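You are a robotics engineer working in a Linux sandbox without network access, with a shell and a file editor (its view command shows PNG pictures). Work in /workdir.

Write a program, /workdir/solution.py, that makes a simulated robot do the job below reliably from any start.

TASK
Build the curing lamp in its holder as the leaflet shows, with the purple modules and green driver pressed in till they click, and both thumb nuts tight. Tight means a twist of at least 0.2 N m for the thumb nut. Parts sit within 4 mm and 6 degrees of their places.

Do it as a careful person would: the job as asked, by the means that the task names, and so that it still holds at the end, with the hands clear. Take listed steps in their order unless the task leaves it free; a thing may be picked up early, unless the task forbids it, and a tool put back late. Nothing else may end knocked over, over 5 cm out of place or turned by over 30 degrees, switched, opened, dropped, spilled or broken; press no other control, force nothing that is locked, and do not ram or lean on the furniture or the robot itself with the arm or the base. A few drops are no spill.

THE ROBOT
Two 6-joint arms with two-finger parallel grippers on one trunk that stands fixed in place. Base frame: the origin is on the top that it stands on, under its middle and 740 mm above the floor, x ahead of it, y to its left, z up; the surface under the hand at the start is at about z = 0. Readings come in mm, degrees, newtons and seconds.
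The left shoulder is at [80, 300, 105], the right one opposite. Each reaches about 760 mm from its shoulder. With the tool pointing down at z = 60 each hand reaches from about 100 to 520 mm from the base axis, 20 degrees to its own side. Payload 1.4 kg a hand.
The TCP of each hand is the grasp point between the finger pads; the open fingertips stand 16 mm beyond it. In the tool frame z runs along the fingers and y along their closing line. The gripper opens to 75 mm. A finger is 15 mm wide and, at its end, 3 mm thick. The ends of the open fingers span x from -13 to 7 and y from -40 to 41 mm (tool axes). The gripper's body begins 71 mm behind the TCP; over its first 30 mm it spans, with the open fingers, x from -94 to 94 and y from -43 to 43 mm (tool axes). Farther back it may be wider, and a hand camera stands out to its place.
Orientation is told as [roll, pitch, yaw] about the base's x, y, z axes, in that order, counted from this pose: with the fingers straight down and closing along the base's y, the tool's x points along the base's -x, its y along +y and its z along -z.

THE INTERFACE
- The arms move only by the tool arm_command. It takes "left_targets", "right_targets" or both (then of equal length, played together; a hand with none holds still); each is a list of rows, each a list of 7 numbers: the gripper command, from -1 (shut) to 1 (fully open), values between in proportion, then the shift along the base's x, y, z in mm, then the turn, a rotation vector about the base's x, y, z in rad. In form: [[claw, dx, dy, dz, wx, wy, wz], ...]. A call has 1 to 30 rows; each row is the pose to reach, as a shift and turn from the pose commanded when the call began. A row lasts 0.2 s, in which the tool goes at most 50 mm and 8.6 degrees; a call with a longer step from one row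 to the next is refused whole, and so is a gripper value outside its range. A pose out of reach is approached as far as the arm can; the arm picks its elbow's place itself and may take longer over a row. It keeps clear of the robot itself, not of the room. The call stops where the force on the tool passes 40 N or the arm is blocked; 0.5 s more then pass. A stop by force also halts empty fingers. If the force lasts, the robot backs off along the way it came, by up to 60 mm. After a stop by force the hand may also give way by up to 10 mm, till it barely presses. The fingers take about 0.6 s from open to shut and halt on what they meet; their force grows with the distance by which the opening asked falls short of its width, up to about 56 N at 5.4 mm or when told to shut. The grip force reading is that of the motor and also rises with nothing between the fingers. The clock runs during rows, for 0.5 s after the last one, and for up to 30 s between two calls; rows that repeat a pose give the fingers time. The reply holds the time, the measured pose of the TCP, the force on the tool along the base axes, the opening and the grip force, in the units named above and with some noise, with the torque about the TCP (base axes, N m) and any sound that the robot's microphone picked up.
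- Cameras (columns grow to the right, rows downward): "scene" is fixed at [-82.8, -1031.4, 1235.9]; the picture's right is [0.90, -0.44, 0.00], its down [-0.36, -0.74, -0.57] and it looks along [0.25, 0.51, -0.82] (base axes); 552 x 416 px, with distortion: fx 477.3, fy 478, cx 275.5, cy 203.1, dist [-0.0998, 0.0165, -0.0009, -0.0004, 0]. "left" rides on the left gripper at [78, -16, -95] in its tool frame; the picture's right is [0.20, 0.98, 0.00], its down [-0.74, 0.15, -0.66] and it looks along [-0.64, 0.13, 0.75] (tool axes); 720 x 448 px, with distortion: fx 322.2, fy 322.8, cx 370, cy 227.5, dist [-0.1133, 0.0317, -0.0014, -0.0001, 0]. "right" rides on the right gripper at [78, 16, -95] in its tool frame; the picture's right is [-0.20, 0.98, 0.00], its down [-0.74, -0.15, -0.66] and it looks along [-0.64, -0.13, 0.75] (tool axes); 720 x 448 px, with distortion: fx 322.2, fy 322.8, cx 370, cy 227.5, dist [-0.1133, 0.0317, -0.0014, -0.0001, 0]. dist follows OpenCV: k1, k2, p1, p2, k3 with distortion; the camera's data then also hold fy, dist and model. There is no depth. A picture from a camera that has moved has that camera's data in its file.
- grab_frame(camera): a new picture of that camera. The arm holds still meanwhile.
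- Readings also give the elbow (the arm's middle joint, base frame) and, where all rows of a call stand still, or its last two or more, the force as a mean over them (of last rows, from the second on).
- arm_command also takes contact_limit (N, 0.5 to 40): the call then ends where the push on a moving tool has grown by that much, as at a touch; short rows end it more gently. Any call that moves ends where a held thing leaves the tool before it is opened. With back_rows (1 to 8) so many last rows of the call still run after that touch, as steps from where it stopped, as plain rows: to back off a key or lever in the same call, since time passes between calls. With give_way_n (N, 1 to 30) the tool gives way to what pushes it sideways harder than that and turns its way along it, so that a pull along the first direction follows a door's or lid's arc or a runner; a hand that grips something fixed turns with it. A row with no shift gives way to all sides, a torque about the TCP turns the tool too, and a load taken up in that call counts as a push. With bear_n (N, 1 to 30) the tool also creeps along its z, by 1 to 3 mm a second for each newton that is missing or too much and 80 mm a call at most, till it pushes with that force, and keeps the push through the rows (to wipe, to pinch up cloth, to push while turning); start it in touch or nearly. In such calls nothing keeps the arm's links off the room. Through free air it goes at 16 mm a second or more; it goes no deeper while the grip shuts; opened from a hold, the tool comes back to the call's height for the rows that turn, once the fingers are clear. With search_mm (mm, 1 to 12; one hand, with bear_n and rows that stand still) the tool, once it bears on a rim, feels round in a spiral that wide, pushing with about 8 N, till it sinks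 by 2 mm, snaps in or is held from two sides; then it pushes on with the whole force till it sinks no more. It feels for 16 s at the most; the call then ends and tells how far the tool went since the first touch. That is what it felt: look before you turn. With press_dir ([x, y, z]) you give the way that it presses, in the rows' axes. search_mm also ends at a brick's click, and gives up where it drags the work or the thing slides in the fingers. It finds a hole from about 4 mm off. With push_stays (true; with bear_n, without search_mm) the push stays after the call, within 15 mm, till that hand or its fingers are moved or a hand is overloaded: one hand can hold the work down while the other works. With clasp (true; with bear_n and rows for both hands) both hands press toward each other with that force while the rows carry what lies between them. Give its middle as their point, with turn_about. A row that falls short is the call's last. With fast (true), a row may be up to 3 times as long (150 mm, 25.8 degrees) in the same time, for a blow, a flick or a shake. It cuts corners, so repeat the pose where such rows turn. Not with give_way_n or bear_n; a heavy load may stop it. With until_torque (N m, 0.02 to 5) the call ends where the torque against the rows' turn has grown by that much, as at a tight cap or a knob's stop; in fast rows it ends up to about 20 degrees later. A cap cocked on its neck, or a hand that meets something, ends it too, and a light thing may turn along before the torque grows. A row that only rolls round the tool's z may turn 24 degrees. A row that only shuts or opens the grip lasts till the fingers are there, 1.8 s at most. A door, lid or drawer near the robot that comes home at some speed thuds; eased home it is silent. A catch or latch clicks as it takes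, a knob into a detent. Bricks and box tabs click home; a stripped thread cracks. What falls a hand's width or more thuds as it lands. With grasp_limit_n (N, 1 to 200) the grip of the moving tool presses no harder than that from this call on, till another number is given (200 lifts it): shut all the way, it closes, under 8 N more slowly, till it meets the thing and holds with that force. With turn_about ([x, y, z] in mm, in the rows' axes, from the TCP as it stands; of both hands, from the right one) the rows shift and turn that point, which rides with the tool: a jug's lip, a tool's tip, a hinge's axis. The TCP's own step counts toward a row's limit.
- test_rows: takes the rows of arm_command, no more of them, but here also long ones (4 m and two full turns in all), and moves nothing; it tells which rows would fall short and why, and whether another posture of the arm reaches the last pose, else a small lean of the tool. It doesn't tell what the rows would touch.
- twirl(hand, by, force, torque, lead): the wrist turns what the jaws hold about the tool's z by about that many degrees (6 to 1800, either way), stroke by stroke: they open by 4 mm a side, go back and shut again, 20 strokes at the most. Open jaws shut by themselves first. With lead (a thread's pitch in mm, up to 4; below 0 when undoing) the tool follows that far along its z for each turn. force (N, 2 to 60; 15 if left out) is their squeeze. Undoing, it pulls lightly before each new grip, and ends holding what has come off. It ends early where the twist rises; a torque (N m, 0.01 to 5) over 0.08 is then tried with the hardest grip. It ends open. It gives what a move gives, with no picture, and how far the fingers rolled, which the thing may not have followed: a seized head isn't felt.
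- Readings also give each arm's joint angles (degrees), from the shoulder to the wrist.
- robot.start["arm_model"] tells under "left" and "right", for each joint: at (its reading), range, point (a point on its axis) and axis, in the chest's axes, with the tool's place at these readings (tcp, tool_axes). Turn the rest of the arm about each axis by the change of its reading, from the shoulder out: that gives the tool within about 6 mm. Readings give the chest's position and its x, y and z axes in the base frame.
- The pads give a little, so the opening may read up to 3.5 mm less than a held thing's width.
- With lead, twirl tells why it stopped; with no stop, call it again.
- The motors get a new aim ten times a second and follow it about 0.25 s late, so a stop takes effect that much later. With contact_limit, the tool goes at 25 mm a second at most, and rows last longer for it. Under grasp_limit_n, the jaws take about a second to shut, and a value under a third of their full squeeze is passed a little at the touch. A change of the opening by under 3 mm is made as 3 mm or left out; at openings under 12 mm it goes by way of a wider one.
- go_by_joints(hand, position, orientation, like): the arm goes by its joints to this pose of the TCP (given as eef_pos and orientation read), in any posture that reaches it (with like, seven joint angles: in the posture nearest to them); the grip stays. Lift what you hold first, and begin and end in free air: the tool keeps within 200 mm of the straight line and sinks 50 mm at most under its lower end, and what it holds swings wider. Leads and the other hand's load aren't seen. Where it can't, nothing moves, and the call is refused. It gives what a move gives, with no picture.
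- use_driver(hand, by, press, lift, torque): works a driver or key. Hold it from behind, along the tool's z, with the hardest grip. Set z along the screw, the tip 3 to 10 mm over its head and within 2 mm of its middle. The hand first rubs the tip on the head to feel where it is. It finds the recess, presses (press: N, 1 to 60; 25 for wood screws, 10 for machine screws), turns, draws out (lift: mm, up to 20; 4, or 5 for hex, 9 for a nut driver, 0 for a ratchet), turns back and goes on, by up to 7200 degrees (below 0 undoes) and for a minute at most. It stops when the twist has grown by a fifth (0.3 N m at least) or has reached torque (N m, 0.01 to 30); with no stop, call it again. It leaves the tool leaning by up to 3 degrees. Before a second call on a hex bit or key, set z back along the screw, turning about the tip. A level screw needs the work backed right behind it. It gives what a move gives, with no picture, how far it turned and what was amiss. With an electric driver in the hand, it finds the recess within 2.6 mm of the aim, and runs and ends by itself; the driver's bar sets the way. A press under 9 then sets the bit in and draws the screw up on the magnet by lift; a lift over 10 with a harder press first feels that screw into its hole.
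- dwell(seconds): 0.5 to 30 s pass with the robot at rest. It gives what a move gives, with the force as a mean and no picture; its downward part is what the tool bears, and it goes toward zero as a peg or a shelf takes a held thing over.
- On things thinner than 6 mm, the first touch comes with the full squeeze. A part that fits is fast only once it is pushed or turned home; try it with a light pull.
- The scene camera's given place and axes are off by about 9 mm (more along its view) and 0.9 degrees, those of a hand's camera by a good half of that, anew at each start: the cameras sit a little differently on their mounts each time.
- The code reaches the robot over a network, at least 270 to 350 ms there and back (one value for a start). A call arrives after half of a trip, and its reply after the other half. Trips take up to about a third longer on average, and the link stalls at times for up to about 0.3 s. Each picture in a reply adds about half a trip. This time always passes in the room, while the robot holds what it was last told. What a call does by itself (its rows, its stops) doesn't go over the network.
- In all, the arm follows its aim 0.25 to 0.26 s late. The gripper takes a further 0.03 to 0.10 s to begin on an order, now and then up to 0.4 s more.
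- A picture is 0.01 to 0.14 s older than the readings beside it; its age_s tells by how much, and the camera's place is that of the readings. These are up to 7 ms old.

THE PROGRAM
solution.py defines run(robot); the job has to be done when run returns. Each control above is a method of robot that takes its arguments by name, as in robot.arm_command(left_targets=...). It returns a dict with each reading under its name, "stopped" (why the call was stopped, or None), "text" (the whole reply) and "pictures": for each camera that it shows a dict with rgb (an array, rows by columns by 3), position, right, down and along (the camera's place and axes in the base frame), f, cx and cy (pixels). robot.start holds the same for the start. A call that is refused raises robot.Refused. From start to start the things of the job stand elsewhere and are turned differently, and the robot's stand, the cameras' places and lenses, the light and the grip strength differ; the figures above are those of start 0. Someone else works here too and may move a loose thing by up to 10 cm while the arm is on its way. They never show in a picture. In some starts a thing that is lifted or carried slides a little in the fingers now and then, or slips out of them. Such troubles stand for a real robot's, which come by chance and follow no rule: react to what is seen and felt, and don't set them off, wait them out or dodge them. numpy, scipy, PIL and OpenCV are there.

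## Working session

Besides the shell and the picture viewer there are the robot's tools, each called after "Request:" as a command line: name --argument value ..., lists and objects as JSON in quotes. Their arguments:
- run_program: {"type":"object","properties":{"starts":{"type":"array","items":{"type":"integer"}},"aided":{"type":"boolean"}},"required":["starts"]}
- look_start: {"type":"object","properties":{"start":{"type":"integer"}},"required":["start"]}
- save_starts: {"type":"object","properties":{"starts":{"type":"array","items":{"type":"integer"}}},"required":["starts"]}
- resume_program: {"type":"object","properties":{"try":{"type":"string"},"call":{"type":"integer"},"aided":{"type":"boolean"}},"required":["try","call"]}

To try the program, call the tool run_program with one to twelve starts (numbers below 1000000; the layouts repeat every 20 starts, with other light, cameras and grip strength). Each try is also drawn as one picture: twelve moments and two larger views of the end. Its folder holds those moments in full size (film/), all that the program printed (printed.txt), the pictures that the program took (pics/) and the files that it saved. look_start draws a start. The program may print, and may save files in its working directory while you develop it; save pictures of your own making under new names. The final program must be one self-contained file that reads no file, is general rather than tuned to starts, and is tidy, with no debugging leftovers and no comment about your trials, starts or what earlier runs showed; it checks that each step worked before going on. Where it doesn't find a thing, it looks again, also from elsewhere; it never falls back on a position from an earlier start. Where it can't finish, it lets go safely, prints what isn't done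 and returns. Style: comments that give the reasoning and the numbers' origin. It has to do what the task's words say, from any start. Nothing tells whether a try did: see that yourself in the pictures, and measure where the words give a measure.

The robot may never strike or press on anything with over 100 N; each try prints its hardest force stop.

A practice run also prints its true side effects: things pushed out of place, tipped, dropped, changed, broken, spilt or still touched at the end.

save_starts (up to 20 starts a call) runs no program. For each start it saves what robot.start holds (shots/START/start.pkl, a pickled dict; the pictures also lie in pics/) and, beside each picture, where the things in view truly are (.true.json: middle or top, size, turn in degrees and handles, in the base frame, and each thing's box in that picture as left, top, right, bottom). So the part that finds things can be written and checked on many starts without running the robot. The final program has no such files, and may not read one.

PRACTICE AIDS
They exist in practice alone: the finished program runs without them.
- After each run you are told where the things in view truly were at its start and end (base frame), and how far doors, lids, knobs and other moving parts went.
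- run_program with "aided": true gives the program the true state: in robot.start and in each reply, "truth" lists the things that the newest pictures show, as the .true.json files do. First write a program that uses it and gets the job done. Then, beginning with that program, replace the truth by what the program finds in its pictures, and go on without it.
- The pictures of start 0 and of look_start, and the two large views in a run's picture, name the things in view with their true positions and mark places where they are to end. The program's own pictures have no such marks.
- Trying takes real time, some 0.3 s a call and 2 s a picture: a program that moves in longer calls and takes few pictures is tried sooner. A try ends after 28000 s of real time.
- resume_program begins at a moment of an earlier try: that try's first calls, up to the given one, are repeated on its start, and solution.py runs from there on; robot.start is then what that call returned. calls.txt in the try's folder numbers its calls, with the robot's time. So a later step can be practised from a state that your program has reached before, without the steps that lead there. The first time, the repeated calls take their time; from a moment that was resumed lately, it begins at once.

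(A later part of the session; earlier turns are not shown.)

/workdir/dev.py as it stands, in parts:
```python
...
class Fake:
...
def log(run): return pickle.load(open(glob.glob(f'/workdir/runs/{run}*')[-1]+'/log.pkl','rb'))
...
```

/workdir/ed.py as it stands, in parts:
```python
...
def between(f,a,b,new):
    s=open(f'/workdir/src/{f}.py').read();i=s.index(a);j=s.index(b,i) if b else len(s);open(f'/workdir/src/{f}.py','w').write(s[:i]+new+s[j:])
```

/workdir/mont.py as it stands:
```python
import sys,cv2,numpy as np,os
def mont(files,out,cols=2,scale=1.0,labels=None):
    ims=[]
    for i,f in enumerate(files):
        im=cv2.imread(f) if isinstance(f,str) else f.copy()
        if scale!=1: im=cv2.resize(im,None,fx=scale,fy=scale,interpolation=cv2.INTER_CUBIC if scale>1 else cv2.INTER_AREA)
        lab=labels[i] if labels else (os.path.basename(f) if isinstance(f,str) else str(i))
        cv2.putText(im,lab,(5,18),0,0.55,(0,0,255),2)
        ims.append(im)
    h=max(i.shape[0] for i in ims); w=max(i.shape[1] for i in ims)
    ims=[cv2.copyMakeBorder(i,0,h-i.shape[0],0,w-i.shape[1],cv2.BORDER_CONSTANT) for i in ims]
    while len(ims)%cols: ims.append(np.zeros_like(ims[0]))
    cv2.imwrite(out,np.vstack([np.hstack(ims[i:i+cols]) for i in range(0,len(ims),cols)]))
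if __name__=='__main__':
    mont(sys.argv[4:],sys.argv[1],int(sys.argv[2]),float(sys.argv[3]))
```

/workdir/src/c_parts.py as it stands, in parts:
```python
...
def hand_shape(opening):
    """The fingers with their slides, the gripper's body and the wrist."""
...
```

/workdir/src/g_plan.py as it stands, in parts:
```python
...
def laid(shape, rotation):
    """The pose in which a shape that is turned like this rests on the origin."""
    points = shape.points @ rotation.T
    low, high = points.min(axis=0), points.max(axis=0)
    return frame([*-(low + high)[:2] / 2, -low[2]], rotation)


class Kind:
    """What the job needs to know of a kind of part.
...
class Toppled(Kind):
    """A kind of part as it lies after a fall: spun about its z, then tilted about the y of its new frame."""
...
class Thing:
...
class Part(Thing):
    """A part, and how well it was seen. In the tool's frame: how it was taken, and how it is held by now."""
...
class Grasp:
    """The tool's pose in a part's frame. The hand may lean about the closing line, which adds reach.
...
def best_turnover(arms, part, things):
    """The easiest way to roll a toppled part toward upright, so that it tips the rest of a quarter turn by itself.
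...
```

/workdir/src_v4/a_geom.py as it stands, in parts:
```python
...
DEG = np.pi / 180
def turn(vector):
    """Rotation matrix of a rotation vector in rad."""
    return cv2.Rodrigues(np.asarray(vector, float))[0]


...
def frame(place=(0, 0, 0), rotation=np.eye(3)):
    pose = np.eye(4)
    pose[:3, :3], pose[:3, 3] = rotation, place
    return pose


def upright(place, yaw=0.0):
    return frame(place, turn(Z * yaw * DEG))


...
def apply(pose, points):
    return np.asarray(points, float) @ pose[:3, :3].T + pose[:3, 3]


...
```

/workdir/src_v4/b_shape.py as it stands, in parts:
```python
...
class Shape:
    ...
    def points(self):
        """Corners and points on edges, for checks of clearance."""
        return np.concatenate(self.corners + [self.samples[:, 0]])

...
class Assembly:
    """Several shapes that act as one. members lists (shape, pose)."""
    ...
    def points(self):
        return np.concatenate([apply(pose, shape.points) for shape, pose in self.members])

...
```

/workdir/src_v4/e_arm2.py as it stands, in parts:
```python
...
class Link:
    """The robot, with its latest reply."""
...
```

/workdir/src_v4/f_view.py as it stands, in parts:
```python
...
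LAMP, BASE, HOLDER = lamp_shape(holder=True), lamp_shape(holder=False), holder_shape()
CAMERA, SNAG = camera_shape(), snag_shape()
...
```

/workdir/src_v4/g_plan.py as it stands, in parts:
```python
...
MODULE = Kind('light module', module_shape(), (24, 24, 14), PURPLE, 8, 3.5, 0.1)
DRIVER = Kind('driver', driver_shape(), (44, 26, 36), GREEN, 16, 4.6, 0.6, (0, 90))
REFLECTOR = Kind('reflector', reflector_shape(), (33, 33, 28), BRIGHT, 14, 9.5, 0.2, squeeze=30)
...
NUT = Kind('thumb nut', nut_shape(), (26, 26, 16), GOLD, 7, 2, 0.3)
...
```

```bash
cd /workdir; grep -H "LOST" runs/*/say.txt runs/*/printed.txt 2>/dev/null | cut -c1-260 | head -50; ls runs | tail -30; cat t66.py; cat src/x13.py; cat mk.py
```

```text
runs/020_start38/say.txt:LOST 0.0 [ 315.5 -363.9  224.5] ('TRUE', [304.0, -364.0, 15.0], -100.0, 52, -3.0)
runs/024_start58/say.txt:LOST 0.0 [312.9  58.9 162.4] ('TRUE', [375.0, -283.0, 16.0], -77.0, 0, 4.0)
runs/028_start50/say.txt:LOST 0.0 [333.5 -60.1 139. ] ('TRUE', [340.0, -12.0, 32.0], -77.0, 0, 4.0)
runs/031_start80/say.txt:LOST 0.0 [214.2  47.6  95.8] ('TRUE', [189.0, 21.0, 11.0], -109.0, 0, 4.0)
runs/031_start80/say.txt:LOST 0.0 [244.6 -59.1  98.4] ('TRUE', [223.0, 2.0, 11.0], -43.0, 0, 4.0)
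runs/031_start80/say.txt:LOST 0.0 [244.9  62.3  94.9] ('TRUE', [235.0, 36.0, 16.0], 82.0, 90, -1.0)
runs/031_start80/say.txt:LOST 0.0 [ 282.3 -484.1  107.6] ('TRUE', [276.0, -526.0, 18.0], -91.0, 0, 0.0)
runs/031_start80/say.txt:LOST 0.0 [280.2 -54.1 104.5] ('TRUE', [250.0, 1.0, 18.0], -104.0, 0, 4.0)
runs/031_start80/say.txt:LOST 0.0 [261.8 -73.7 105. ] ('TRUE', [255.0, -36.0, 18.0], -112.0, 0, 4.0)
runs/031_start80/say.txt:LOST 0.0 [295.5  63.7 101.1] ('TRUE', [306.0, 53.0, 20.0], 66.0, 90, -3.0)
runs/031_start80/say.txt:LOST 0.0 [363.2 -55.1 157.8] ('TRUE', [354.0, -65.0, 42.0], -66.0, 0, 14.0)
runs/031_start80/say.txt:LOST 0.0 [ 327.7 -620.1   67.9] ('TRUE', [324.0, -634.0, 22.0], -52.0, 90, 12.0)
runs/031_start80/say.txt:LOST 0.0 [ 386.4 -647.8   72.3] ('TRUE', [392.0, -665.0, 16.0], -87.0, 0, 4.0)
runs/031_start80/say.txt:LOST 0.0 [ 263.8 -597.5   67.5] ('TRUE', [262.0, -654.0, 12.0], -92.0, 0, 4.0)
runs/031_start82/say.txt:LOST 0.0 [257.4 292.4  96.3] ('TRUE', [266.0, 331.0, 11.0], -106.0, 0, 4.0)
runs/031_start82/say.txt:LOST 0.0 [259.3 263.1  97.8] ('TRUE', [241.0, 235.0, 11.0], -108.0, 0, 4.0)
runs/031_start82/say.txt:LOST 0.0 [255.8 287.   98.7] ('TRUE', [266.0, 303.0, 11.0], -113.0, 0, 4.0)
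runs/031_start82/say.txt:LOST 0.0 [ 282.3 -234.8  108.4] ('TRUE', [257.0, -259.0, 18.0], -180.0, 87, 0.0)
runs/031_start82/say.txt:LOST 0.0 [298.1 187.2 108.2] ('TRUE', [292.0, 179.0, 18.0], -106.0, 0, 4.0)
runs/031_start82/say.txt:LOST 0.0 [290.5  75.1 133.1] ('TRUE', [320.0, 170.0, 18.0], 44.0, 180, 4.0)
runs/031_start82/say.txt:LOST 0.0 [287.7  52.9 153.4] ('TRUE', [314.0, 82.0, 14.0], -114.0, 0, 0.0)
runs/031_start82/say.txt:LOST 0.0 [374.9 174.1  96.3] ('TRUE', [406.0, 193.0, 36.0], -118.0, 81, 4.0)
runs/031_start82/say.txt:LOST 0.0 [ 329.8 -301.3   87.6] ('TRUE', [327.0, -336.0, 23.0], -11.0, 91, 10.0)
runs/031_start82/say.txt:LOST 0.0 [ 366.9 -319.1   76.4] ('TRUE', [384.0, -364.0, 22.0], -100.0, 6, 1.0)
runs/031_start82/say.txt:LOST 0.0 [ 241.  -385.3   71.3] ('TRUE', [238.0, -413.0, 12.0], -104.0, 0, 4.0)
runs/031_start82/say.txt:LOST 0.0 [ 250.5 -358.7   71.1] ('TRUE', [259.0, -382.0, 12.0], -81.0, 0, 4.0)
runs/031_start87/say.txt:LOST 0.0 [ 224.5 -120.9   96.8] ('TRUE', [214.0, -85.0, 11.0], -68.0, 0, 4.0)
runs/031_start87/say.txt:LOST 0.0 [ 245.7 -151.3  107.7] ('TRUE', [214.0, -85.0, 11.0], -68.0, 0, 4.0)
runs/031_start87/say.txt:LOST 0.0 [ 250.2 -152.6  125.6] ('TRUE', [237.0, -114.0, 11.0], -71.0, 0, 4.0)
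runs/031_start87/say.txt:LOST 0.0 [ 291.3 -436.2  106.9] ('TRUE', [294.0, -484.0, 18.0], -115.0, 0, 0.0)
runs/031_start87/say.txt:LOST 0.0 [ 270.8 -112.5  110.7] ('TRUE', [280.0, -60.0, 18.0], -69.0, 0, 4.0)
runs/031_start87/say.txt:LOST 0.0 [244.3 -18.4 103. ] ('TRUE', [237.0, -52.0, 21.0], -112.0, 90, 1.0)
runs/031_start87/say.txt:LOST 0.0 [248.1 -32.8 104.8] ('TRUE', [238.0, -52.0, 21.0], -112.0, 90, 1.0)
runs/031_start87/say.txt:LOST 0.0 [ 349.7 -114.4   99.4] ('TRUE', [330.0, -44.0, 39.0], -85.0, 4, 4.0)
runs/031_start87/say.txt:LOST 0.0 [ 290.1 -604.2   67.8] ('TRUE', [308.0, -613.0, 25.0], 171.0, 95, 5.0)
runs/031_start87/say.txt:LOST 0.0 [ 349.2 -614.    67.2] ('TRUE', [352.0, -664.0, 16.0], -116.0, 0, 4.0)
runs/031_start87/say.txt:LOST 0.0 [ 199.9 -616.1   69.8] ('TRUE', [222.0, -610.0, 12.0], -117.0, 0, 4.0)
runs/031_start87/say.txt:LOST 0.0 [ 214.9 -529.8   68.5] ('TRUE', [212.0, -581.0, 12.0], -106.0, 0, 4.0)
runs/031_start89/say.txt:LOST 0.0 [184.1  31.8  96.2] ('TRUE', [170.0, 64.0, 11.0], -104.0, 0, 4.0)
runs/031_start89/say.txt:LOST 0.0 [181.7  26.8  97. ] ('TRUE', [170.0, 61.0, 11.0], -104.0, 0, 4.0)
runs/031_start89/say.txt:LOST 0.0 [189.1 -50.6  98.5] ('TRUE', [161.0, -6.0, 11.0], -105.0, 0, 4.0)
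runs/031_start89/say.txt:LOST 0.0 [ 202.6 -608.4  104.5] ('TRUE', [195.0, -622.0, 22.0], -45.0, 0, 4.0)
runs/031_start89/say.txt:LOST 0.0 [256.6 -36.7 104.4] ('TRUE', [246.0, 3.0, 18.0], -110.0, 0, 4.0)
runs/031_start89/say.txt:LOST 0.0 [240.4 -75.3 103.7] ('TRUE', [230.0, -49.0, 18.0], -115.0, 0, 4.0)
runs/031_start89/say.txt:LOST 0.0 [ 278.2 -103.6  114. ] ('TRUE', [230.0, -49.0, 18.0], -115.0, 0, 4.0)
runs/031_start89/say.txt:LOST 0.0 [331.5 -56.8 143.6] ('TRUE', [372.0, -56.0, 36.0], -124.0, 23, 0.0)
runs/031_start89/say.txt:LOST 0.0 [ 297.2 -622.6   67.6] ('TRUE', [302.0, -645.0, 14.0], -145.0, 90, 1.0)
runs/031_start89/say.txt:LOST 0.0 [ 357.8 -616.3   69.6] ('TRUE', [337.0, -617.0, 16.0], -50.0, 0, 4.0)
runs/031_start89/say.txt:LOST 0.0 [ 247.  -603.5   68.1] ('TRUE', [206.0, -670.0, 12.0], -62.0, 180, 4.0)
runs/031_start89/say.txt:LOST 0.0 [ 268.2 -655.7   69.1] ('TRUE', [206.0, -670.0, 12.0], -62.0, 180, 4.0)
047_start308
047_start52019
047_start7733
048_start308
049_start400
049_start401
049_start402
049_start403
049_start404
049_start405
049_start406
049_start407
049_start408
049_start409
049_start413
049_start419
050_start409
051_start409
052_start508
052_start509
052_start510
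052_start511
052_start512
052_start513
052_start514
052_start515
052_start516
052_start517
052_start518
052_start519
from dev import *
import multiprocessing as mp
from PIL import Image
def tilt(k): return getattr(k,'tilt',0)
def one(run):
    out=[];n={}
    for v in views(run):
        if v.part is not None or not v.truth: continue
        for k in v.truth:
            kind=KIND.get(k['name'])
            if kind is None or kind.long or k['centre'][2]>35: continue
            pose=upright((*k['centre'][:2],4 if k['centre'][2]>kind.size[2]/2+2 or k['tilt']>30 else 0),k['yaw']+90)
            if not v.shows(Thing(kind.shape,pose)): continue
            key=(kind.name,round(k['tilt']/45),tuple(k['centre'][:2]) if k['tilt']>30 else 0)
            n[key]=n.get(key,0)+1
            if n[key]>(5 if k['tilt']>30 else 4): continue
            t=time.time()
            fits=[fit_standing(v,o,pose@frame((2,-2,0)),[v.lamp],12,180 if o is not kind else 6) for o in [kind]+kind.toppled]
            out.append((run,v.call,kind.name,k['tilt'],'d',int(np.linalg.norm(v.camera()[:3,3]-pose[:3,3])),' '.join(f'{tilt(o)}:{f.share:.2f}/{f.count}/z{(v.camera()@f.pose)[2,3]:.0f}' for o,f in zip([kind]+kind.toppled,fits)),f'{time.time()-t:.1f}s'))
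    return out
runs=sys.argv[1:]
with mp.Pool(2) as p:
    for o in p.imap(one,runs):
        for l in sorted(o,key=lambda l:(l[2],l[3]>30)): print(*l)
_restore=restore
def restore(job,robot):
    job=_restore(job,robot)
    job.loose.insert(0,Part(DRIVER,np.array([[-0.8511770441376882, 0.5248786903018904, 0.0, 183.50961423026908], [-0.5248786903018904, -0.8511770441376882, 0.0, -648.5820847893427], [0.0, 0.0, 0.9999999999999996, 5.885762109762567], [0.0, 0.0, 0.0, 1.0]]),1.0))
    job.link.reply=robot.start
    for a in job.link.arms: a.read()
    return job
_pick=Job.pick;FIRST=[1]
def pick(self,way):
    if not FIRST: return _pick(self,way)
    FIRST.pop();arm,part=way.arm,way.part
    part.grip=part.taken=np.array([[0.0012222517577494673, -0.9999948000427746, -0.002984290209018437, -0.05558315085875165], [-0.9999992523937262, -0.0012221381925719911, -3.987765007010393e-05, 0.0], [3.6230227665914967e-05, 0.0029843367184723166, -0.9999955462009424, 32.53907219240399], [0.0, 0.0, 0.0, 1.0]])
    self.forget(part);arm.opening=0;arm.load=part;arm.width=43.1;arm.regain()
Job.pick=pick
_mount=Job.mount
def mount(self,kind,seat):
    if kind is REFLECTOR: raise Trouble('test ends')
    return _mount(self,kind,seat)
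Job.mount=mount
#!/usr/bin/env python
"""mk.py [final | resume-file]"""
import sys,re,py_compile
arg=sys.argv[1] if len(sys.argv)>1 else ''
R=lambda n:open(f'/workdir/src/{n}.py').read().strip('\n')+'\n\n\n'
head=''.join(map(R,'a_geom b_shape c_parts d_picture e_arm e_arm2 f_view g_plan h_find'.split()));job=R('i_job')
if arg=='final':
    s=''.join(l.replace('#FINAL ','') for l in (head+job).splitlines(True) if not l.rstrip().endswith('#DBG'))
else:
    if arg=="-": arg=""
    if arg: job=job.replace('    job = Job(robot)\n','    job = None\n')
    s=head+f'RESUME={arg!r}\n'+R('xlib')+job+(R(sys.argv[2]) if len(sys.argv)>2 else '')
open('/workdir/solution.py','w').write(s.rstrip('\n')+'\n');py_compile.compile('/workdir/solution.py',doraise=True)
```

```bash
cd /workdir; cat src/c_parts.py src/e_arm2.py
```

```text
# ---------------------------------------------------------------------------
# The lamp, its parts and the hand. Sizes are measured from the hand cameras'
# pictures. A part's origin is the middle of its foot, with y along its length.
# ---------------------------------------------------------------------------

DECK = 45.7                     # top of the finned base above the table
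TRAY_FLOOR = 4.0
MIDDLE = 25.0                   # middle socket, from the middle of the base
SOCKETS = (MIDDLE - 40, MIDDLE, MIDDLE + 40)
STUDS = (MIDDLE - 78, MIDDLE + 78)
STUD_TOP = 113.0
DRIVER_SOCKET = -100.0


def at(x, y, z):
    return np.array([x, y, z], float)


def lamp_shape(holder):
    shape = Shape(3, one_colour=False)
    shape.box((-27.3, -124, 5), (27.3, 124, DECK - 0.1))
    shape.box((-44.5, -159.5, 0.3), (44.5, 159.5, 5))
    for y in SOCKETS:
        middle = at(0, y, DECK)
        for radius, hollow in ((7.83, False), (4.76, True)):
            shape.circle(middle + 0.2 * Z, radius, GOLD, hollow=hollow, mark=True)
        for radius, hollow in ((15.96, False), (12.75, True)):
            shape.circle(middle, radius, DARK, -Z, hollow)
            shape.circle(middle + 3.5 * Z, radius, DARK, Z, hollow)
    middle = at(0, DRIVER_SOCKET, DECK)
    for half, hollow in (((25.67, 16.5), False), ((22.85, 14.03), True)):
        shape.rectangle(middle, np.array(half), DARK, -Z, hollow)
        shape.rectangle(middle + 4.6 * Z, np.array(half), DARK, Z, hollow)
    for x in (-10.5, 10.5):
        shape.rectangle(middle + at(x, 0, 0.2), np.array([2.42, 6.9]), GOLD, mark=True)
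    for y in STUDS:
        shape.roller((0, y, DECK), (0, y, STUD_TOP), 2.95, ANY, ends=False)
        shape.circle(at(0, y, STUD_TOP), 2.6, ANY)
    if holder:
        shape.spacing = 6
        shape.rectangle(5.4 * Z, np.array([45.0, 159.85]), ON_BLUE)
        shape.rectangle(0 * Z, np.array([45.0, 159.85]), ON_BLUE, -Z)
    return shape


def holder_shape():
    """Roughly what the empty lamp hides."""
    shape = Shape()
    shape.box((-45, -160, 0), (45, 160, 6))
    shape.box((-38, -138, 0), (38, 138, 22))
    shape.box((-30, -126, 0), (30, 126, DECK + 4))
    return shape


def module_shape():
    shape = Shape(2)
    shape.roller(0.8 * Z, 13.1 * Z, 11.81, PURPLE)  # the outline lies on the chamfers
    shape.circle(13.9 * Z, 8.53, BRIGHT, mark=True)
    return shape


def reflector_shape():
    shape = Shape(2)
    shape.roller(0 * Z, 27.8 * Z, 16.5, ANY, ends=False)
    shape.circle(-0.4 * Z, 16.5, ANY, -Z)
    for radius in (16.5, 14.9):
        shape.circle(27.85 * Z, radius, ANY, mark=True)
    return shape


def nut_shape():
    shape = Shape(2)
    shape.roller(0 * Z, 6.2 * Z, 7.0)
    shape.roller(6.2 * Z, 15.45 * Z, 13.0, ANY)  # it mirrors what is round it
    shape.circle(15.5 * Z, 3.4, DARK, mark=True)
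    shape.circle(-0.05 * Z, 3.4, DARK, -Z, mark=True)
    return shape


def driver_shape():
    shape = Shape(2.5)
    shape.box((-21.6, -12.6, 0.7), (21.6, 12.6, 35.65), GREEN)  # the outline lies on the rounded edges
    for slot in range(-3, 4):
        shape.rectangle(at(5 * slot, 0, 36.2), np.array([1.0, 9.0]), DARK, mark=True)
    return shape


def housing_shape():
    shape = Shape(3)
    for side in (-1, 1):
        shape.box((-24.95, side * 68.2, 0), (24.95, side * 91.9, 56), DARK)
        shape.box((-24.95, side * 61.15, 0), (24.95, side * 68.2, 37.25), DARK)
        shape.box((side * 20, -61.15, 0), (side * 24.95, 61.15, 35.3), DARK)
        for cheek in (-1, 1):
            shape.box((cheek * 10.8, side * 61.15, 37.25), (cheek * 24.95, side * 68.2, 56), DARK)
        shape.circle(at(0, side * 78, 56), 3.96, DARK, mark=True)
    return shape


def hood_shape():
    shape = Shape(3)
    for side in (-1, 1):
        shape.box((-24.9, side * 58, 19.45), (24.9, side * 91.9, 23.85), ORANGE)
        shape.box((side * 12, -58, 19.45), (side * 24.9, 58, 23.85), ORANGE)
        shape.box((side * 20.8, -59.2, 0), (side * 25, 59.2, 19.45), ORANGE)
        shape.circle(at(0, side * 78, 23.85), 3.86, DARK, mark=True)
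    return shape


def lens_shape():
    shape = Shape(2)
    shape.roller((0, -66.7, 10), (0, 66.7, 10), 9.86, PALE)
    return shape


def snag_shape():
    """Stands for whatever a fingertip has landed on."""
    shape = Shape()
    shape.box((-5, -5, -6), (5, 5, 0))
    return shape


def finger_shape(opening):
    """Both fingers in the tool's frame: wedges whose side toward the camera is upright."""
    shape = Shape(1.5)
    # Cross sections: z, the two ends in x, and the two faces in y beyond half the opening.
    sections = ((15.95, (6.2, -5.7), (-0.1, 2.8)), (-10.7, (6.2, -29.1), (0.7, 7.55)),
                (-48.0, (6.2, -62.3), (3.25, 23.1)))
    for side in (-1, 1):
        corners = [[(x, side * (opening / 2 + y), z) for x in xs for y in ys] for z, xs, ys in sections]
        shape.fill(corners[0] + corners[1], DARK)
        shape.fill(corners[1] + corners[2], DARK)
    x, _, z = shape.samples[:, 0].T
    shape.samples = shape.samples[(z > -47) & (x > -42) & (np.abs(z + 10.7) > 0.01)]  # the rest is hidden
    return shape


@lru_cache(maxsize=None)
def hand_shape(opening):
    """The fingers with their slides, the gripper's body and the wrist."""
    shape = finger_shape(opening)
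    for side in (-1, 1):
        shape.box((-72, side * opening / 2, -47), (8, side * (opening / 2 + 27), -62))
    shape.box((-94, -66, -60), (10, 66, -110))
    shape.box((-94, -50, -110), (10, 50, -270))
    return shape


def camera_shape():
    shape = Shape()
    shape.fill([(x, y, z) for x, z in ((10, -110), (62, -105), (95, -79), (110, -98), (77, -135), (10, -150))
                for y in (-42, 42)])
    return shape


class Arm:
    """An arm's readings and its moves. Poses are true ones, as far as it is calibrated."""

    # Play between motor and link in degrees, each way. Gravity takes it up in the level joints.
    PLAY = np.array([0.13, 0, 0, 0, 0.07, 0.04])
    # Degrees by which friction makes each joint trail its command, and their change with each metre of reach.
    LAG, LAG_BY_REACH = np.array([0.24, 0.14, 0.5, 0.22, 0.4, 0.3]), np.array([0, 0.88, -0.7, 0, 0, 0])
    # Turns of the joints that add up to a descent of some 10 mm, and in which none stands still.
    APPROACH = np.array([0.7, 0.7, 1, -1.5, 0.9, 0.9])
    # The joints are springs; N m a degree, from how far they stay behind in a push.
    STIFFNESS = np.array([1.4, 1.4, 1.4, 0.17, 0.17, 0.17])
    ROW_MM, ROW_DEG = 40, 7  # inside the limits of a row, 50 mm and 8.6 degrees

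    def __init__(self, link, side):
        self.link, self.side = link, side
        start = link.reply
        self.linkage = Linkage(start['arm_model'][side], np.array(start['chest position']))
        # Where the joints are, where they are wanted, and what the motors were told to that end.
        self.joints = self.aim = self.command = self.linkage.solve(self.told())
        self.errors = np.zeros(18)  # of the arm's foot (6), the joints (6) and the camera's mount (6)
        self.seat = inverse(self.told()) @ Picture(start['pictures'][side]).told
        self.opening = self['grip_width']
        self.load, self.width = None, 0.0  # the part in the hand, and the opening at which it was taken
        self.heading = np.zeros(6)         # the way each joint last turned, from -1 to 1; 0 if not known
        self.trim = np.zeros(6)            # what this arm's lag differs by from the usual
        self.astray = self.parked = False

    def __getitem__(self, reading):
        return self.link.reply[f'{self.side}_{reading}']

    def told(self):
        return frame(self['eef_pos'], Rotation.from_euler('xyz', self['orientation'], degrees=True).as_matrix() @ DOWN)

    def read(self):
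        motors = self.linkage.solve(self.told())
        if not np.isnan(motors).any():
            self.joints = np.clip(self.joints, motors - self.PLAY, motors + self.PLAY)

    def base(self):
        return frame(self.linkage.foot) @ nudge(self.errors[:6]) @ frame(-self.linkage.foot)

    def mount(self):
        """The camera in the tool's frame."""
        return self.seat @ nudge(self.errors[12:])

    def frames(self, joints):
        return self.linkage.frames(joints + self.errors[6:12], self.base())

    def pose(self, joints=None):
        return self.frames(self.joints if joints is None else joints)[-1]

    def solve(self, pose):
        return self.linkage.solve(inverse(self.base()) @ pose) - self.errors[6:12]

    def radius(self, pose):
        return np.linalg.norm((pose[:3, 3] - self.linkage.foot)[:2])

    def give(self, joints, force=0 * Z):
        """Degrees by which the joints yield when the tool pushes with a force and bears its load."""
        return self.linkage.torques(joints, force + Z * (self.load.kind.weight if self.load else 0)) / self.STIFFNESS

    def spring(self, force):
        """How far the command must lie above the tool for it to pull up with so many newtons."""
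        return (self.pose(self.aim + self.give(self.aim, force * Z)) - self.pose(self.aim))[2, 3]

    def send(self, postures, forces=0 * Z, **options):
        """Plays one row for each posture. Returns whether all of them were played out."""
        forces = np.broadcast_to(forces, (len(postures), 3))
        commands = [joints + self.give(joints, force) for joints, force in zip(postures, forces)]
        claw = min(self.opening / 37.5 - 1, 1)  # -1 is shut, 1 is 75 mm
        for first in range(0, len(commands), 30):
            begin, batch = self.linkage.pose(self.command), commands[first:first + 30]
            rows = [[claw, *(pose[:3, 3] - begin[:3, 3]), *turn_vector(pose[:3, :3] @ begin[:3, :3].T)]
                    for pose in map(self.linkage.pose, batch)]
            reply = self.link.call('arm_command', **{f'{self.side}_targets': np.round(rows, 5).tolist()}, **options)
            if reply['stopped'] or 'out of reach' in reply['text']:
                self.regain()
                return False
            self.command = batch[-1]
        self.aim = postures[-1]
        return True

    def regain(self):
        """A stop leaves the command at an unknown place. A move by the joints, to where they are, sets it anew."""
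        self.aim, self.command, self.astray = self.joints, self.joints, True
        pose = self.linkage.pose(self.joints)
        angles = Rotation.from_matrix(pose[:3, :3] @ DOWN).as_euler('xyz', degrees=True)
        self.link.call('go_by_joints', hand=self.side, position=pose[:3, 3].tolist(), orientation=angles.tolist(),
                       like=[float(angle) for angle in self['joint angles']])

    def follow(self, *legs, pace=1.0, **options):
        """Goes along legs of closely spaced postures, easing into and out of each."""
        postures, self.heading = [self.aim], np.zeros(6)
        for leg in legs:
            path = np.vstack([postures[-1], leg])
            poses = [self.linkage.pose(joints) for joints in path]
            steps = np.array([step_of(inverse(a) @ b) for a, b in zip(poses, poses[1:])])
            rows = np.maximum(np.linalg.norm(steps[:, :3], axis=1) / self.ROW_MM,
                              np.linalg.norm(steps[:, 3:], axis=1) / self.ROW_DEG) / pace
            marks = np.r_[0, np.cumsum(rows + 1e-9)]
            speed = np.r_[0.5, np.ones(int(marks[-1])), 0.5]
            spots = np.cumsum(speed) / speed.sum() * marks[-1]
            postures += list(np.array([np.interp(spots, marks, column) for column in path.T]).T)
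        return self.send(np.array(postures[1:]), **options)

    def line(self, pose):
        """Postures along the straight way from the command to a pose."""
        begin = self.pose(self.aim)
        step = step_of(inverse(begin) @ pose)
        count = 2 + int(max(np.linalg.norm(step[:3]) / 10, np.linalg.norm(step[3:]) / 2))
        return np.array([self.nearest(begin @ nudge(step * share)) for share in np.linspace(0, 1, count)[1:]])

    def nearest(self, pose):
        """The posture for a pose. Where the wrist can't keep its attitude so far out, the tool leans outward."""
        outward = unit((pose[:3, 3] - self.linkage.foot) * [1, 1, 0])
        low, high = self.linkage.limits.T
        for lean in np.arange(0, 60, 0.5):
            joints = self.solve(frame(pose[:3, 3], turn(np.cross(outward, Z) * lean * DEG) @ pose[:3, :3]))
            if joints[3] < high[3] - 2 and joints[2] > low[2] + 10:
                return np.clip(joints, low + 1.5, high - 1.5)
        return self.aim

    def go(self, pose, pace=1.0, **options):
        return self.follow(self.line(pose), pace=pace, **options)

    def crossing(self, begin, end):
        """Tool poses from one posture to another: on the straight line, but round the arm's own foot."""
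        foot = self.linkage.foot
        first, last = (self.pose(joints)[:3, 3] - foot for joints in (begin, end))
        least = min(200, np.linalg.norm(first[:2]), np.linalg.norm(last[:2]))
        for share in np.linspace(0, 1, 40):
            place, pose = first + share * (last - first), self.pose(begin + share * (end - begin))
            place[:2] *= max(1, least / np.linalg.norm(place[:2]))
            yield frame(foot + place, turn(Z * (bearing(place) - bearing(pose[:3, 3] - foot)) * DEG) @ pose[:3, :3])

    def travel(self, pose, relief):
        """Goes up, over and down to a pose, no higher than the relief asks: what slips out won't fall far."""
        self.astray = self.parked = False
        poses = list(self.crossing(self.aim, self.nearest(pose)))
        points = np.r_[hand_shape(round(self['grip_width'])).points[::4],
                       apply(self.load.grip, self.load.shape.points) if self.load else [16 * Z]]
        places = np.array([pose[:3, 3] for pose in poses])
        heights = places[:, 2] + [max(0, relief.lack(apply(pose, points))) for pose in poses]
        apart = np.linalg.norm(places[:, None, :2] - places[:, :2], axis=-1)
        heights = (heights - apart).max(axis=1)  # slopes of 45 degrees
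        up, down = ([shifted(poses[end], rise * Z) for rise in np.arange(0, heights[end] - places[end, 2], 10)]
                    for end in (0, -1))
        over = [shifted(pose, rise * Z) for pose, rise in zip(poses, heights - places[:, 2])]
        legs = (up + over[:1], over, over[-1:] + down[::-1])
        return self.follow(*[np.array([self.nearest(pose) for pose in leg]) for leg in legs if len(leg) > 1],
                           pace=0.7 if self.load else 1.0)

    def lag(self):
        return self.LAG + self.LAG_BY_REACH * self.radius(self.pose()) / 1000 + self.trim

    def settle(self, pose, tolerance):
        """Brings the tool onto a pose close by, in free air.

        Each joint comes from one side, so its lag is known but for chance; a few tries take care of that.
        """
        want = self.nearest(pose)
        for count in range(5):
            miss = (self.pose() - self.pose(want))[:3, 3]
            note('settle', count, tolerance, miss, self.trim)  #DBG
            near = np.linalg.norm(miss[:2]) < tolerance * (1 + count / 8) and abs(miss[2]) < max(1.5, tolerance)
            if near and self.heading.any():
                return
            self.heading = np.sign(self.APPROACH)
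            lead = self.lag() * self.heading
            start = want - self.APPROACH - lead
            there = np.linspace(self.aim, start, 2 + int(np.abs(start - self.aim).max() / 2))[1:]
            down = want + lead - np.outer(np.r_[np.linspace(1, 0, 7), 0], self.APPROACH)
            if not self.send(np.vstack([there, start, down])):
                return
            self.aim, short = want, (want - self.joints) * self.heading
            if np.abs(short).max() < 1:  # more than that isn't the usual friction
                self.trim = np.clip(self.trim + 0.3 * short, -0.3, 0.3)
        say('UNSETTLED', (self.pose() - self.pose(want))[:3, 3], tolerance)  #DBG

    def creep(self, poses, forces=0 * Z):
        """Plays small steps on from a settled pose, each joint led by its lag."""
        want, led = np.array([self.nearest(pose) for pose in poses]), []
        for joints, step in zip(want, np.diff(np.r_[[self.aim], want], axis=0)):
            self.heading = np.clip(self.heading + step / 0.15, -1, 1)
            led.append(joints + self.lag() * self.heading)
        if self.send(led, forces):
            self.aim = want[-1]

    def descend(self, tool, top, bottom):
        """Goes down the poses tool(height), 8 mm at a time, so that a finger can only land lightly on something."""
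        heights = np.linspace(top, bottom, 2 + int((top - bottom) / 8))
        # Friction alone holds the tool back with up to 3 N, which is a long way where the arm is stretched.
        slack = max(4.5, self.spring(3))
        for upper, lower in zip(heights, heights[1:]):
            self.creep([tool(height) for height in np.r_[np.linspace(upper, lower, 4)[1:], lower]])
            note('descend', (self.pose() - tool(lower))[:3, 3])  #DBG
            if self.astray or self.pose()[2, 3] > tool(lower)[2, 3] + slack:
                return False
        return True

    def overlook(self, place, aside=0):
        """The vantage from which a place and some 15 cm round it are in view."""
        way = (place - self.linkage.foot)[:2]
        radius = np.clip(np.linalg.norm(way) - 150, 120, 380)
        return bearing(way) + aside, radius, min(190, radius + 45), 10 + (radius - 180) / 15

    def vantage(self, azimuth, radius, height, lean, toward=None):
        """A tool pose in polar terms round the swivel. The camera looks outward, or toward a place."""
        place = self.linkage.foot * [1, 1, 0] + turn(Z * azimuth * DEG) @ at(radius, 0, height)
        aside = 0 if toward is None else np.clip(wrap(bearing(toward - place) - azimuth), -105, 105)
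        return hand_at(place, azimuth + aside, lean)

    def park(self, toward=None):
        """Swings the arm out to its own side, clear of the lamp and of the other arm."""
        if not self.parked:
            self.parked = self.travel(self.vantage(85 * np.sign(self.linkage.foot[1]), 235, 215, 15, toward), HIGH)

    def holds(self):
        """The fingers shut further once the part is gone; the pads alone give by 3.5 mm at most."""
        return self.load is not None and self['grip_width'] > self.width - 4

    def grip(self, opening, **options):
        self.opening = opening
        return self.send(np.array([self.aim] * 2), **options)


class Link:
    """The robot, with its latest reply."""

    def __init__(self, robot):
        self.robot, self.reply, self.snaps = robot, robot.start, 0
        self.arms = [Arm(self, side) for side in ('right', 'left')]

    def call(self, control, **arguments):
        try:
            self.reply = getattr(self.robot, control)(**arguments)
        except self.robot.Refused as refusal:  # nothing has moved, so the readings hold
            say('REFUSED', control, refusal)  #DBG
            self.reply = {**self.reply, 'stopped': str(refusal), 'text': ''}
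        self.snaps += 'snap' in self.reply['text']
        for arm in self.arms:
            arm.read()
        return self.reply


def hand_at(place, yaw=0.0, lean=0.0):
    """Tool pose: the camera's side faces away from the yaw, and the fingertips lean toward it."""
    return frame(place, turn(Z * yaw * DEG) @ turn(-Y * lean * DEG) @ DOWN)
```

```bash
cd /workdir; cat dev.py | head -60; ./mk.py >/dev/null; time python t66.py 031_start80 031_start82 031_start87 031_start89 > t66.txt 2>&1; cp final_d.py solution.py; awk '{print}' t66.txt | cut -c5-150 | grep -v " 0 d " | head -70
```

```text
import pickle,json,glob,sys,time
def note(*a): pass
say=mark=note
for _f in 'a_geom b_shape c_parts d_picture e_arm e_arm2 f_view g_plan h_find'.split(): exec(compile(open(f'/workdir/src/{_f}.py').read(),_f,'exec'))
from mont import mont
np.set_printoptions(precision=2,suppress=True,linewidth=200)
class Fake:
    def __init__(s,start): s.start=start
KIND={'light module':MODULE,'reflector':REFLECTOR,'thumb nut':NUT,'driver block':DRIVER,'lamp housing':HOUSING,'glare hood':HOOD,'rod lens':LENS}
KIND.update({k.name:k for k in list(KIND.values())})
def truepose(k): return upright((*k['centre'][:2],0 if k['name']=='finned lamp base' else k['foot_top_z'][0]),k['yaw']+(0 if k['name']=='rod lens' else 90))
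def log(run): return pickle.load(open(glob.glob(f'/workdir/runs/{run}*')[-1]+'/log.pkl','rb'))
def views(run,final=True):
    L=log(run);start=L[0][1]
    if 'arm_model' not in start or len(start.get('pictures',{}))<3: start=log(sorted(glob.glob('/workdir/runs/*_'+run.split('_')[1]))[0].split('/')[-1])[0][1]
    link=Link(Fake(start));V=[]
    for a,e in zip(link.arms,L[-1][1]): a.errors=e
    for l in L:
        if l[0]!='pic': continue
        d=l[3];link.reply=d['reply'];a=link.arms[l[1]=='left'];a.joints=d['joints'];a.load=None
        if d['load']: a.load=Part(KIND[d['load'][0]],None);a.load.grip=d['load'][1];a.load.taken=d['load'][-1]
        v=View(a,l[4]);v.tag,v.truth,v.d,v.part,v.call=l[2],l[5],d,a.load,d['call']
        v.lamp=Thing(Assembly((BASE,np.eye(4)),*[(k.shape.blank() if k is REFLECTOR else k.shape,frame((0,y,z-5.5*(k is NUT)))) for k,y,z in STEPS[:d['done']]]),L[-1][2] if d['lamp'] is None else d['lamp'])
        v.kind=STEPS[min(d['done'],11)][0];V.append(v)
    return V
def draw(v,fits=(),box=(0,0,720,448),sc=1,shapes=()):
    im=cv2.resize((255*(v.picture.rgb[box[1]:box[3],box[0]:box[2],::-1]/255)**.75).astype(np.uint8),None,fx=sc,fy=sc,interpolation=cv2.INTER_CUBIC)
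    def dots(P,cols):
        for p,c in zip(P,cols): cv2.circle(im,tuple(np.round(((p-box[:2]+.5)*sc-.5)*8).astype(int)),8,c,-1,cv2.LINE_AA,3)
    for f in fits:
        if f.count: dots(v.picture.pixels(apply(f.pose,f.place)),[(0,255,0) if ok else (0,0,255) for ok in f.found])
    for s,p in shapes:
        P=v.picture.outline(s,p,[])[1];dots(P,[(0,255,255)]*len(P))
    return im
start80 90 light module 90 d 304 0:0.53/40/z3 90:0.96/47/z4 180:0.47/23/z3 0.1s
start80 92 light module 90 d 347 0:0.51/38/z4 90:0.90/44/z4 180:0.49/24/z4 0.1s
start80 116 light module 90 d 230 0:0.61/43/z5 90:0.81/34/z5 180:0.61/27/z4 0.1s
start80 132 light module 90 d 338 0:0.47/35/z3 90:0.96/47/z3 180:0.45/22/z4 0.1s
start80 134 light module 90 d 402 0:0.53/40/z4 90:0.98/48/z4 180:0.55/27/z3 0.1s
start80 134 reflector 90 d 441 0:0.63/93/z2 90:0.49/26/z3 180:0.83/43/z-0 0.2s
start80 136 reflector 90 d 234 0:0.44/64/z2 90:0.72/38/z4 180:0.43/23/z4 0.2s
start80 139 reflector 90 d 202 0:0.35/52/z3 90:0.66/35/z4 180:0.41/22/z3 0.2s
start80 144 reflector 90 d 177 0:0.33/48/z2 90:0.58/31/z4 180:0.39/21/z2 0.2s
start80 155 reflector 90 d 441 0:0.58/85/z11 90:0.57/30/z3 180:0.83/43/z1 0.2s
start80 196 reflector 90 d 375 0:0.56/83/z2 90:0.69/36/z3 180:0.60/31/z4 0.3s
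start80 198 reflector 90 d 415 0:0.61/91/z5 90:0.65/34/z5 180:0.47/25/z4 0.2s
start82 112 driver 87 d 289 0:0.16/28/z5 90:0.49/22/z4 90:0.93/37/z4 180:0.56/25/z4 0.3s
start82 114 driver 87 d 291 0:0.17/36/z1 90:0.59/47/z2 90:0.74/59/z6 180:0.46/37/z4 0.4s
start82 240 driver 87 d 290 0:0.16/32/z3 90:0.38/30/z4 90:0.93/51/z2 180:0.36/29/z4 0.8s
start82 260 driver 87 d 289 0:0.15/30/z5 90:0.42/27/z3 90:0.86/43/z1 180:0.34/27/z4 0.9s
start82 262 driver 87 d 323 0:0.26/54/z3 90:0.22/16/z4 90:0.55/40/z2 180:0.44/32/z3 0.5s
start82 153 reflector 180 d 330 0:0.56/83/z4 90:0.65/34/z3 180:0.58/31/z2 0.3s
start82 155 reflector 180 d 338 0:0.56/83/z9 90:0.62/32/z4 180:0.66/35/z2 0.2s
start82 176 reflector 180 d 224 0:0.50/73/z3 90:0.57/30/z3 180:0.85/45/z4 0.3s
start82 179 reflector 180 d 186 0:0.46/68/z1 90:0.46/25/z5 180:0.70/38/z2 0.2s
start82 183 reflector 180 d 174 0:0.44/64/z3 90:0.42/22/z4 180:0.61/33/z0 0.2s
start82 195 reflector 180 d 337 0:0.64/95/z4 90:0.64/34/z4 180:0.68/36/z2 0.2s
start82 197 reflector 180 d 190 0:0.27/39/z2 90:0.28/14/z3 180:0.33/18/z4 0.2s
start82 216 reflector 180 d 323 0:0.59/87/z7 90:0.58/31/z3 180:0.79/42/z3 0.2s
start82 218 reflector 180 d 320 0:0.65/95/z5 90:0.55/29/z3 180:0.87/46/z3 0.4s
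start87 116 reflector 90 d 331 0:0.56/82/z10 90:0.90/47/z3 180:0.57/30/z3 0.2s
start87 118 reflector 90 d 349 0:0.59/87/z3 90:0.72/38/z3 180:0.62/33/z3 0.2s
start87 120 reflector 90 d 226 0:0.35/51/z1 90:0.64/34/z4 180:0.39/21/z2 0.2s
start87 138 reflector 90 d 308 0:0.56/83/z9 90:0.63/33/z5 180:0.59/32/z4 0.3s
start87 140 reflector 90 d 344 0:0.53/78/z5 90:0.87/45/z5 180:0.64/34/z3 0.3s
start87 158 reflector 90 d 325 0:0.59/86/z8 90:0.85/45/z5 180:0.51/27/z4 0.3s
start87 162 reflector 90 d 245 0:0.45/66/z3 90:0.66/33/z5 180:0.62/33/z3 0.2s
start87 182 reflector 90 d 295 0:0.56/83/z8 90:0.71/37/z1 180:0.57/31/z3 0.2s
start87 184 reflector 90 d 342 0:0.52/76/z2 90:0.70/37/z3 180:0.70/37/z4 0.2s
start89 346 thumb nut 180 d 324 0:0.58/35/z10 45:0.70/42/z4 90:0.65/39/z4 180:0.82/49/z5 0.4s
start89 367 thumb nut 180 d 278 0:0.72/43/z1 45:0.55/29/z3 90:0.59/33/z2 180:0.88/53/z4 0.4s
start89 367 thumb nut 180 d 314 0:0.82/49/z9 45:0.85/51/z2 90:0.88/53/z5 180:0.95/57/z5 0.3s
start89 369 thumb nut 180 d 353 0:0.72/43/z8 45:0.66/27/z4 90:0.63/38/z2 180:0.77/46/z4 0.4s
real	0m24.780s
user	0m40.444s
sys	0m3.068s
```

```bash
cd /workdir; cut -c5-150 t66.txt | grep " 0 d " | sed 's/light //; s/thumb //; s#/[0-9]*/z[-0-9]*##g' | awk '{print $3,$6,$7,$8,$9,$10}' | sort | head -70
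```

```text
driver 157 0:1.00 90:0.49 90:0.84 180:1.00
driver 166 0:0.94 90:0.62 90:0.41 180:0.84
driver 177 0:1.00 90:0.55 90:0.70 180:0.99
driver 187 0:1.00 90:0.81 90:0.47 180:1.00
driver 213 0:1.00 90:0.57 90:0.60 180:1.00
driver 214 0:1.00 90:0.81 90:0.49 180:1.00
driver 215 0:0.94 90:0.76 90:0.45 180:0.84
driver 216 0:0.56 90:0.30 90:0.41 180:0.38
driver 260 0:0.56 90:0.43 90:0.35 180:0.51
driver 282 0:0.98 90:0.62 90:0.32 180:0.94
driver 303 0:0.66 90:0.49 90:0.47 180:1.00
driver 347 0:1.00 90:0.53 90:0.68 180:1.00
driver 348 0:0.97 90:0.74 90:0.35 180:0.91
driver 387 0:1.00 90:0.61 90:0.40 180:1.00
driver 406 0:0.71 90:0.26 90:0.45 180:1.00
driver 428 0:1.00 90:0.34 90:0.47 180:1.00
module 241 0:1.00 90:0.92 180:1.00 0.1s
module 256 0:1.00 90:0.98 180:1.00 0.1s
module 265 0:1.00 90:0.49 180:1.00 0.1s
module 274 0:0.97 90:0.51 180:0.98 0.1s
module 278 0:1.00 90:0.65 180:1.00 0.1s
module 282 0:1.00 90:0.73 180:1.00 0.1s
module 282 0:1.00 90:0.76 180:1.00 0.1s
module 286 0:0.08 90:0.27 180:0.06 0.2s
module 293 0:1.00 90:0.38 180:1.00 0.1s
module 303 0:1.00 90:0.92 180:1.00 0.1s
module 305 0:0.08 90:0.24 180:0.08 0.1s
module 306 0:1.00 90:0.96 180:1.00 0.1s
module 313 0:1.00 90:0.90 180:1.00 0.1s
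module 318 0:1.00 90:0.92 180:1.00 0.1s
module 321 0:1.00 90:1.00 180:1.00 0.1s
module 357 0:0.99 90:0.88 180:1.00 0.1s
nut 196 0:0.97 45:0.77 90:0.75 180:0.55
nut 206 0:0.93 45:0.72 90:0.61 180:0.50
nut 226 0:0.93 45:0.55 90:0.64 180:0.63
nut 227 0:0.93 45:0.67 90:0.50 180:0.75
nut 235 0:0.92 45:0.48 90:0.53 180:0.73
nut 246 0:0.85 45:0.48 90:0.57 180:0.58
nut 258 0:0.98 45:0.70 90:0.92 180:0.78
nut 262 0:0.93 45:0.58 90:0.82 180:0.65
nut 272 0:0.90 45:0.70 90:0.87 180:0.65
nut 281 0:0.91 45:0.55 90:0.62 180:0.70
nut 301 0:0.32 45:0.32 90:0.32 180:0.00
nut 309 0:0.98 45:0.67 90:0.62 180:0.70
nut 316 0:0.37 45:0.28 90:0.45 180:0.00
nut 344 0:0.27 45:0.00 90:0.00 180:0.00
nut 425 0:0.97 45:0.62 90:0.50 180:0.60
nut 444 0:0.00 45:0.00 90:0.00 180:0.00
reflector 187 0:0.89 90:0.53 180:0.79 0.2s
reflector 236 0:0.88 90:0.50 180:0.42 0.2s
reflector 286 0:0.83 90:0.33 180:0.75 0.1s
reflector 297 0:0.77 90:0.65 180:0.76 0.2s
reflector 298 0:0.81 90:0.66 180:0.49 0.2s
reflector 301 0:0.80 90:0.54 180:0.48 0.2s
reflector 315 0:0.84 90:0.60 180:0.91 0.2s
reflector 319 0:0.81 90:0.42 180:0.85 0.2s
reflector 323 0:0.84 90:0.50 180:0.92 0.2s
reflector 328 0:0.79 90:0.53 180:0.79 0.2s
reflector 330 0:0.44 90:0.53 180:0.40 0.3s
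reflector 333 0:0.61 90:0.29 180:0.58 0.2s
reflector 342 0:0.81 90:0.57 180:0.64 0.2s
reflector 355 0:0.77 90:0.41 180:0.75 0.2s
reflector 427 0:0.86 90:0.42 180:0.33 0.2s
reflector 444 0:0.76 90:0.62 180:0.23 0.2s
```

```bash
cd /workdir; cat > t67.py <<'E'
from dev import *
L=log('031_start80');link=Link(Fake(L[0][1]))
print(CAMERA.points.min(0),CAMERA.points.max(0))
for kind in (DRIVER,REFLECTOR,NUT,MODULE):
  for k in kind.toppled:
    rolled = laid(k.shape, turn(-Y * 75 * DEG))
    for yaw,lean in ((0,-33),(180,40)):
        g=Grasp(k,yaw,lean)
        o=[]
        for tool in (g.pose,rolled@g.pose):
            o+=[apply(tool,CAMERA.points)[:,2].min().round(),apply(tool,hand_shape(round(g.opening)).points[hand_shape(round(g.opening)).points[:,2]<-40])[:,2].min().round(),apply(tool,hand_shape(round(g.opening)).points)[:,2].min().round(1)]
        print(kind.name,k.tilt,k.size.round(),yaw,lean,o)
rng=np.random.default_rng(0)
lamp=Thing(Assembly((BASE,np.eye(4))),upright((270,0,0),0))
for k in DRIVER.toppled+NUT.toppled+REFLECTOR.toppled:
    r=[]
    t=time.time()
    for i in range(12):
        p=upright((rng.uniform(180,400),rng.choice([-1,1])*rng.uniform(230,650),4),rng.uniform(0,360))
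        w=best_turnover(link.arms,Part(k,p),[lamp])
        r.append(f'{w.cost:.0f}/{w.grasp.lean}')
    print(k.name,k.tilt,*r,round(time.time()-t))
E
python t67.py
```

```text
[  10.  -42. -150.] [110.  42. -79.]
driver 90 [36. 25. 43.] 0 -33 [np.float64(117.0), np.float64(18.0), np.float64(2.5), np.float64(20.0), np.float64(51.0), np.float64(9.2)]
driver 90 [36. 25. 43.] 180 40 [np.float64(18.0), np.float64(46.0), np.float64(2.5), np.float64(122.0), np.float64(21.0), np.float64(9.4)]
driver 90 [36. 43. 25.] 0 -33 [np.float64(117.0), np.float64(18.0), np.float64(2.5), np.float64(20.0), np.float64(51.0), np.float64(9.2)]
driver 90 [36. 43. 25.] 180 40 [np.float64(18.0), np.float64(46.0), np.float64(2.5), np.float64(122.0), np.float64(21.0), np.float64(9.4)]
driver 180 [25. 43. 36.] 0 -33 [np.float64(117.0), np.float64(18.0), np.float64(2.5), np.float64(15.0), np.float64(46.0), np.float64(4.1)]
driver 180 [25. 43. 36.] 180 40 [np.float64(18.0), np.float64(46.0), np.float64(2.5), np.float64(116.0), np.float64(16.0), np.float64(4.3)]
reflector 90 [28. 33. 33.] 0 -33 [np.float64(117.0), np.float64(18.0), np.float64(2.5), np.float64(17.0), np.float64(48.0), np.float64(5.7)]
reflector 90 [28. 33. 33.] 180 40 [np.float64(18.0), np.float64(46.0), np.float64(2.5), np.float64(118.0), np.float64(17.0), np.float64(5.9)]
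reflector 180 [33. 33. 28.] 0 -33 [np.float64(117.0), np.float64(18.0), np.float64(2.5), np.float64(19.0), np.float64(50.0), np.float64(8.0)]
reflector 180 [33. 33. 28.] 180 40 [np.float64(18.0), np.float64(46.0), np.float64(2.5), np.float64(120.0), np.float64(20.0), np.float64(8.2)]
thumb nut 45 [25. 26. 25.] 0 -33 [np.float64(117.0), np.float64(18.0), np.float64(2.5), np.float64(13.0), np.float64(44.0), np.float64(1.6)]
thumb nut 45 [25. 26. 25.] 180 40 [np.float64(18.0), np.float64(46.0), np.float64(2.5), np.float64(114.0), np.float64(13.0), np.float64(1.8)]
thumb nut 90 [16. 26. 26.] 0 -33 [np.float64(117.0), np.float64(18.0), np.float64(2.5), np.float64(9.0), np.float64(40.0), np.float64(-2.0)]
thumb nut 90 [16. 26. 26.] 180 40 [np.float64(18.0), np.float64(46.0), np.float64(2.5), np.float64(110.0), np.float64(10.0), np.float64(-1.8)]
thumb nut 180 [26. 26. 16.] 0 -33 [np.float64(117.0), np.float64(18.0), np.float64(2.5), np.float64(18.0), np.float64(48.0), np.float64(6.5)]
thumb nut 180 [26. 26. 16.] 180 40 [np.float64(18.0), np.float64(46.0), np.float64(2.5), np.float64(119.0), np.float64(19.0), np.float64(6.9)]
light module 90 [13. 24. 24.] 0 -33 [np.float64(117.0), np.float64(18.0), np.float64(2.5), np.float64(10.0), np.float64(40.0), np.float64(-1.6)]
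light module 90 [13. 24. 24.] 180 40 [np.float64(18.0), np.float64(46.0), np.float64(2.5), np.float64(111.0), np.float64(10.0), np.float64(-1.4)]
light module 180 [24. 24. 13.] 0 -33 [np.float64(117.0), np.float64(18.0), np.float64(2.5), np.float64(17.0), np.float64(48.0), np.float64(5.8)]
light module 180 [24. 24. 13.] 180 40 [np.float64(18.0), np.float64(46.0), np.float64(2.5), np.float64(119.0), np.float64(18.0), np.float64(6.4)]
driver 90 inf/-33 30/-33 30/-33 32/-33 44/40 31/-33 31/-33 inf/-33 29/-33 31/-33 inf/-33 47/40 0
driver 90 31/-33 30/-33 inf/-33 36/-33 33/-33 32/-33 inf/-33 inf/-33 34/-33 47/40 30/-33 31/-33 0
driver 180 44/40 47/40 45/40 45/40 46/40 43/40 45/40 43/40 43/40 46/40 49/40 47/40 0
thumb nut 45 46/40 inf/-33 inf/-33 44/40 46/40 inf/-33 inf/-33 48/40 inf/-33 45/40 inf/-33 inf/-33 0
thumb nut 90 inf/-33 inf/-33 inf/-33 inf/-33 46/40 45/40 46/40 45/40 45/40 46/40 inf/-33 47/40 0
thumb nut 180 45/-33 45/-33 41/-33 46/-33 41/-33 41/-33 41/-33 42/-33 42/-33 41/-33 40/-33 41/-33 1
reflector 90 44/40 44/40 46/40 48/40 inf/-33 46/40 inf/-33 inf/-33 45/40 inf/-33 46/40 48/40 0
reflector 180 34/-33 31/-33 31/-33 31/-33 31/-33 32/-33 36/-33 31/-33 31/-33 32/-33 34/-33 41/-33 1
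```

```bash
cd /workdir; cat > e70.py <<'E'
from ed import *
between('g_plan','class Toppled(Kind):','MODULE = Kind(','''class Toppled(Kind):
    """A kind of part as it lies after a fall: spun about its z, then tilted about the y of its new frame."""

    def __init__(self, kind, tilt, spin=0):
        shape = Assembly((kind.shape, laid(kind.shape, turn(Y * tilt * DEG) @ turn(Z * spin * DEG))))
        size = np.ptp(shape.points, axis=0)
        grasps = () if kind.round and tilt == 180 else (0, 180)  # the fingers close along the axis of the tilt
        super().__init__(kind.name, shape, size, kind.colour, size[2] / 2 - 4, 0, kind.weight, grasps, kind.squeeze)
        self.proper, self.tilt, self.turns = kind, tilt, self.turns if tilt == 180 else (0,)


''')
E
cat ed.py
```

```text
def sub(f,a,b):
    s=open(f'/workdir/src/{f}.py').read();assert s.count(a)==1,(f,a,s.count(a));open(f'/workdir/src/{f}.py','w').write(s.replace(a,b))
def between(f,a,b,new):
    s=open(f'/workdir/src/{f}.py').read();i=s.index(a);j=s.index(b,i) if b else len(s);open(f'/workdir/src/{f}.py','w').write(s[:i]+new+s[j:])
```

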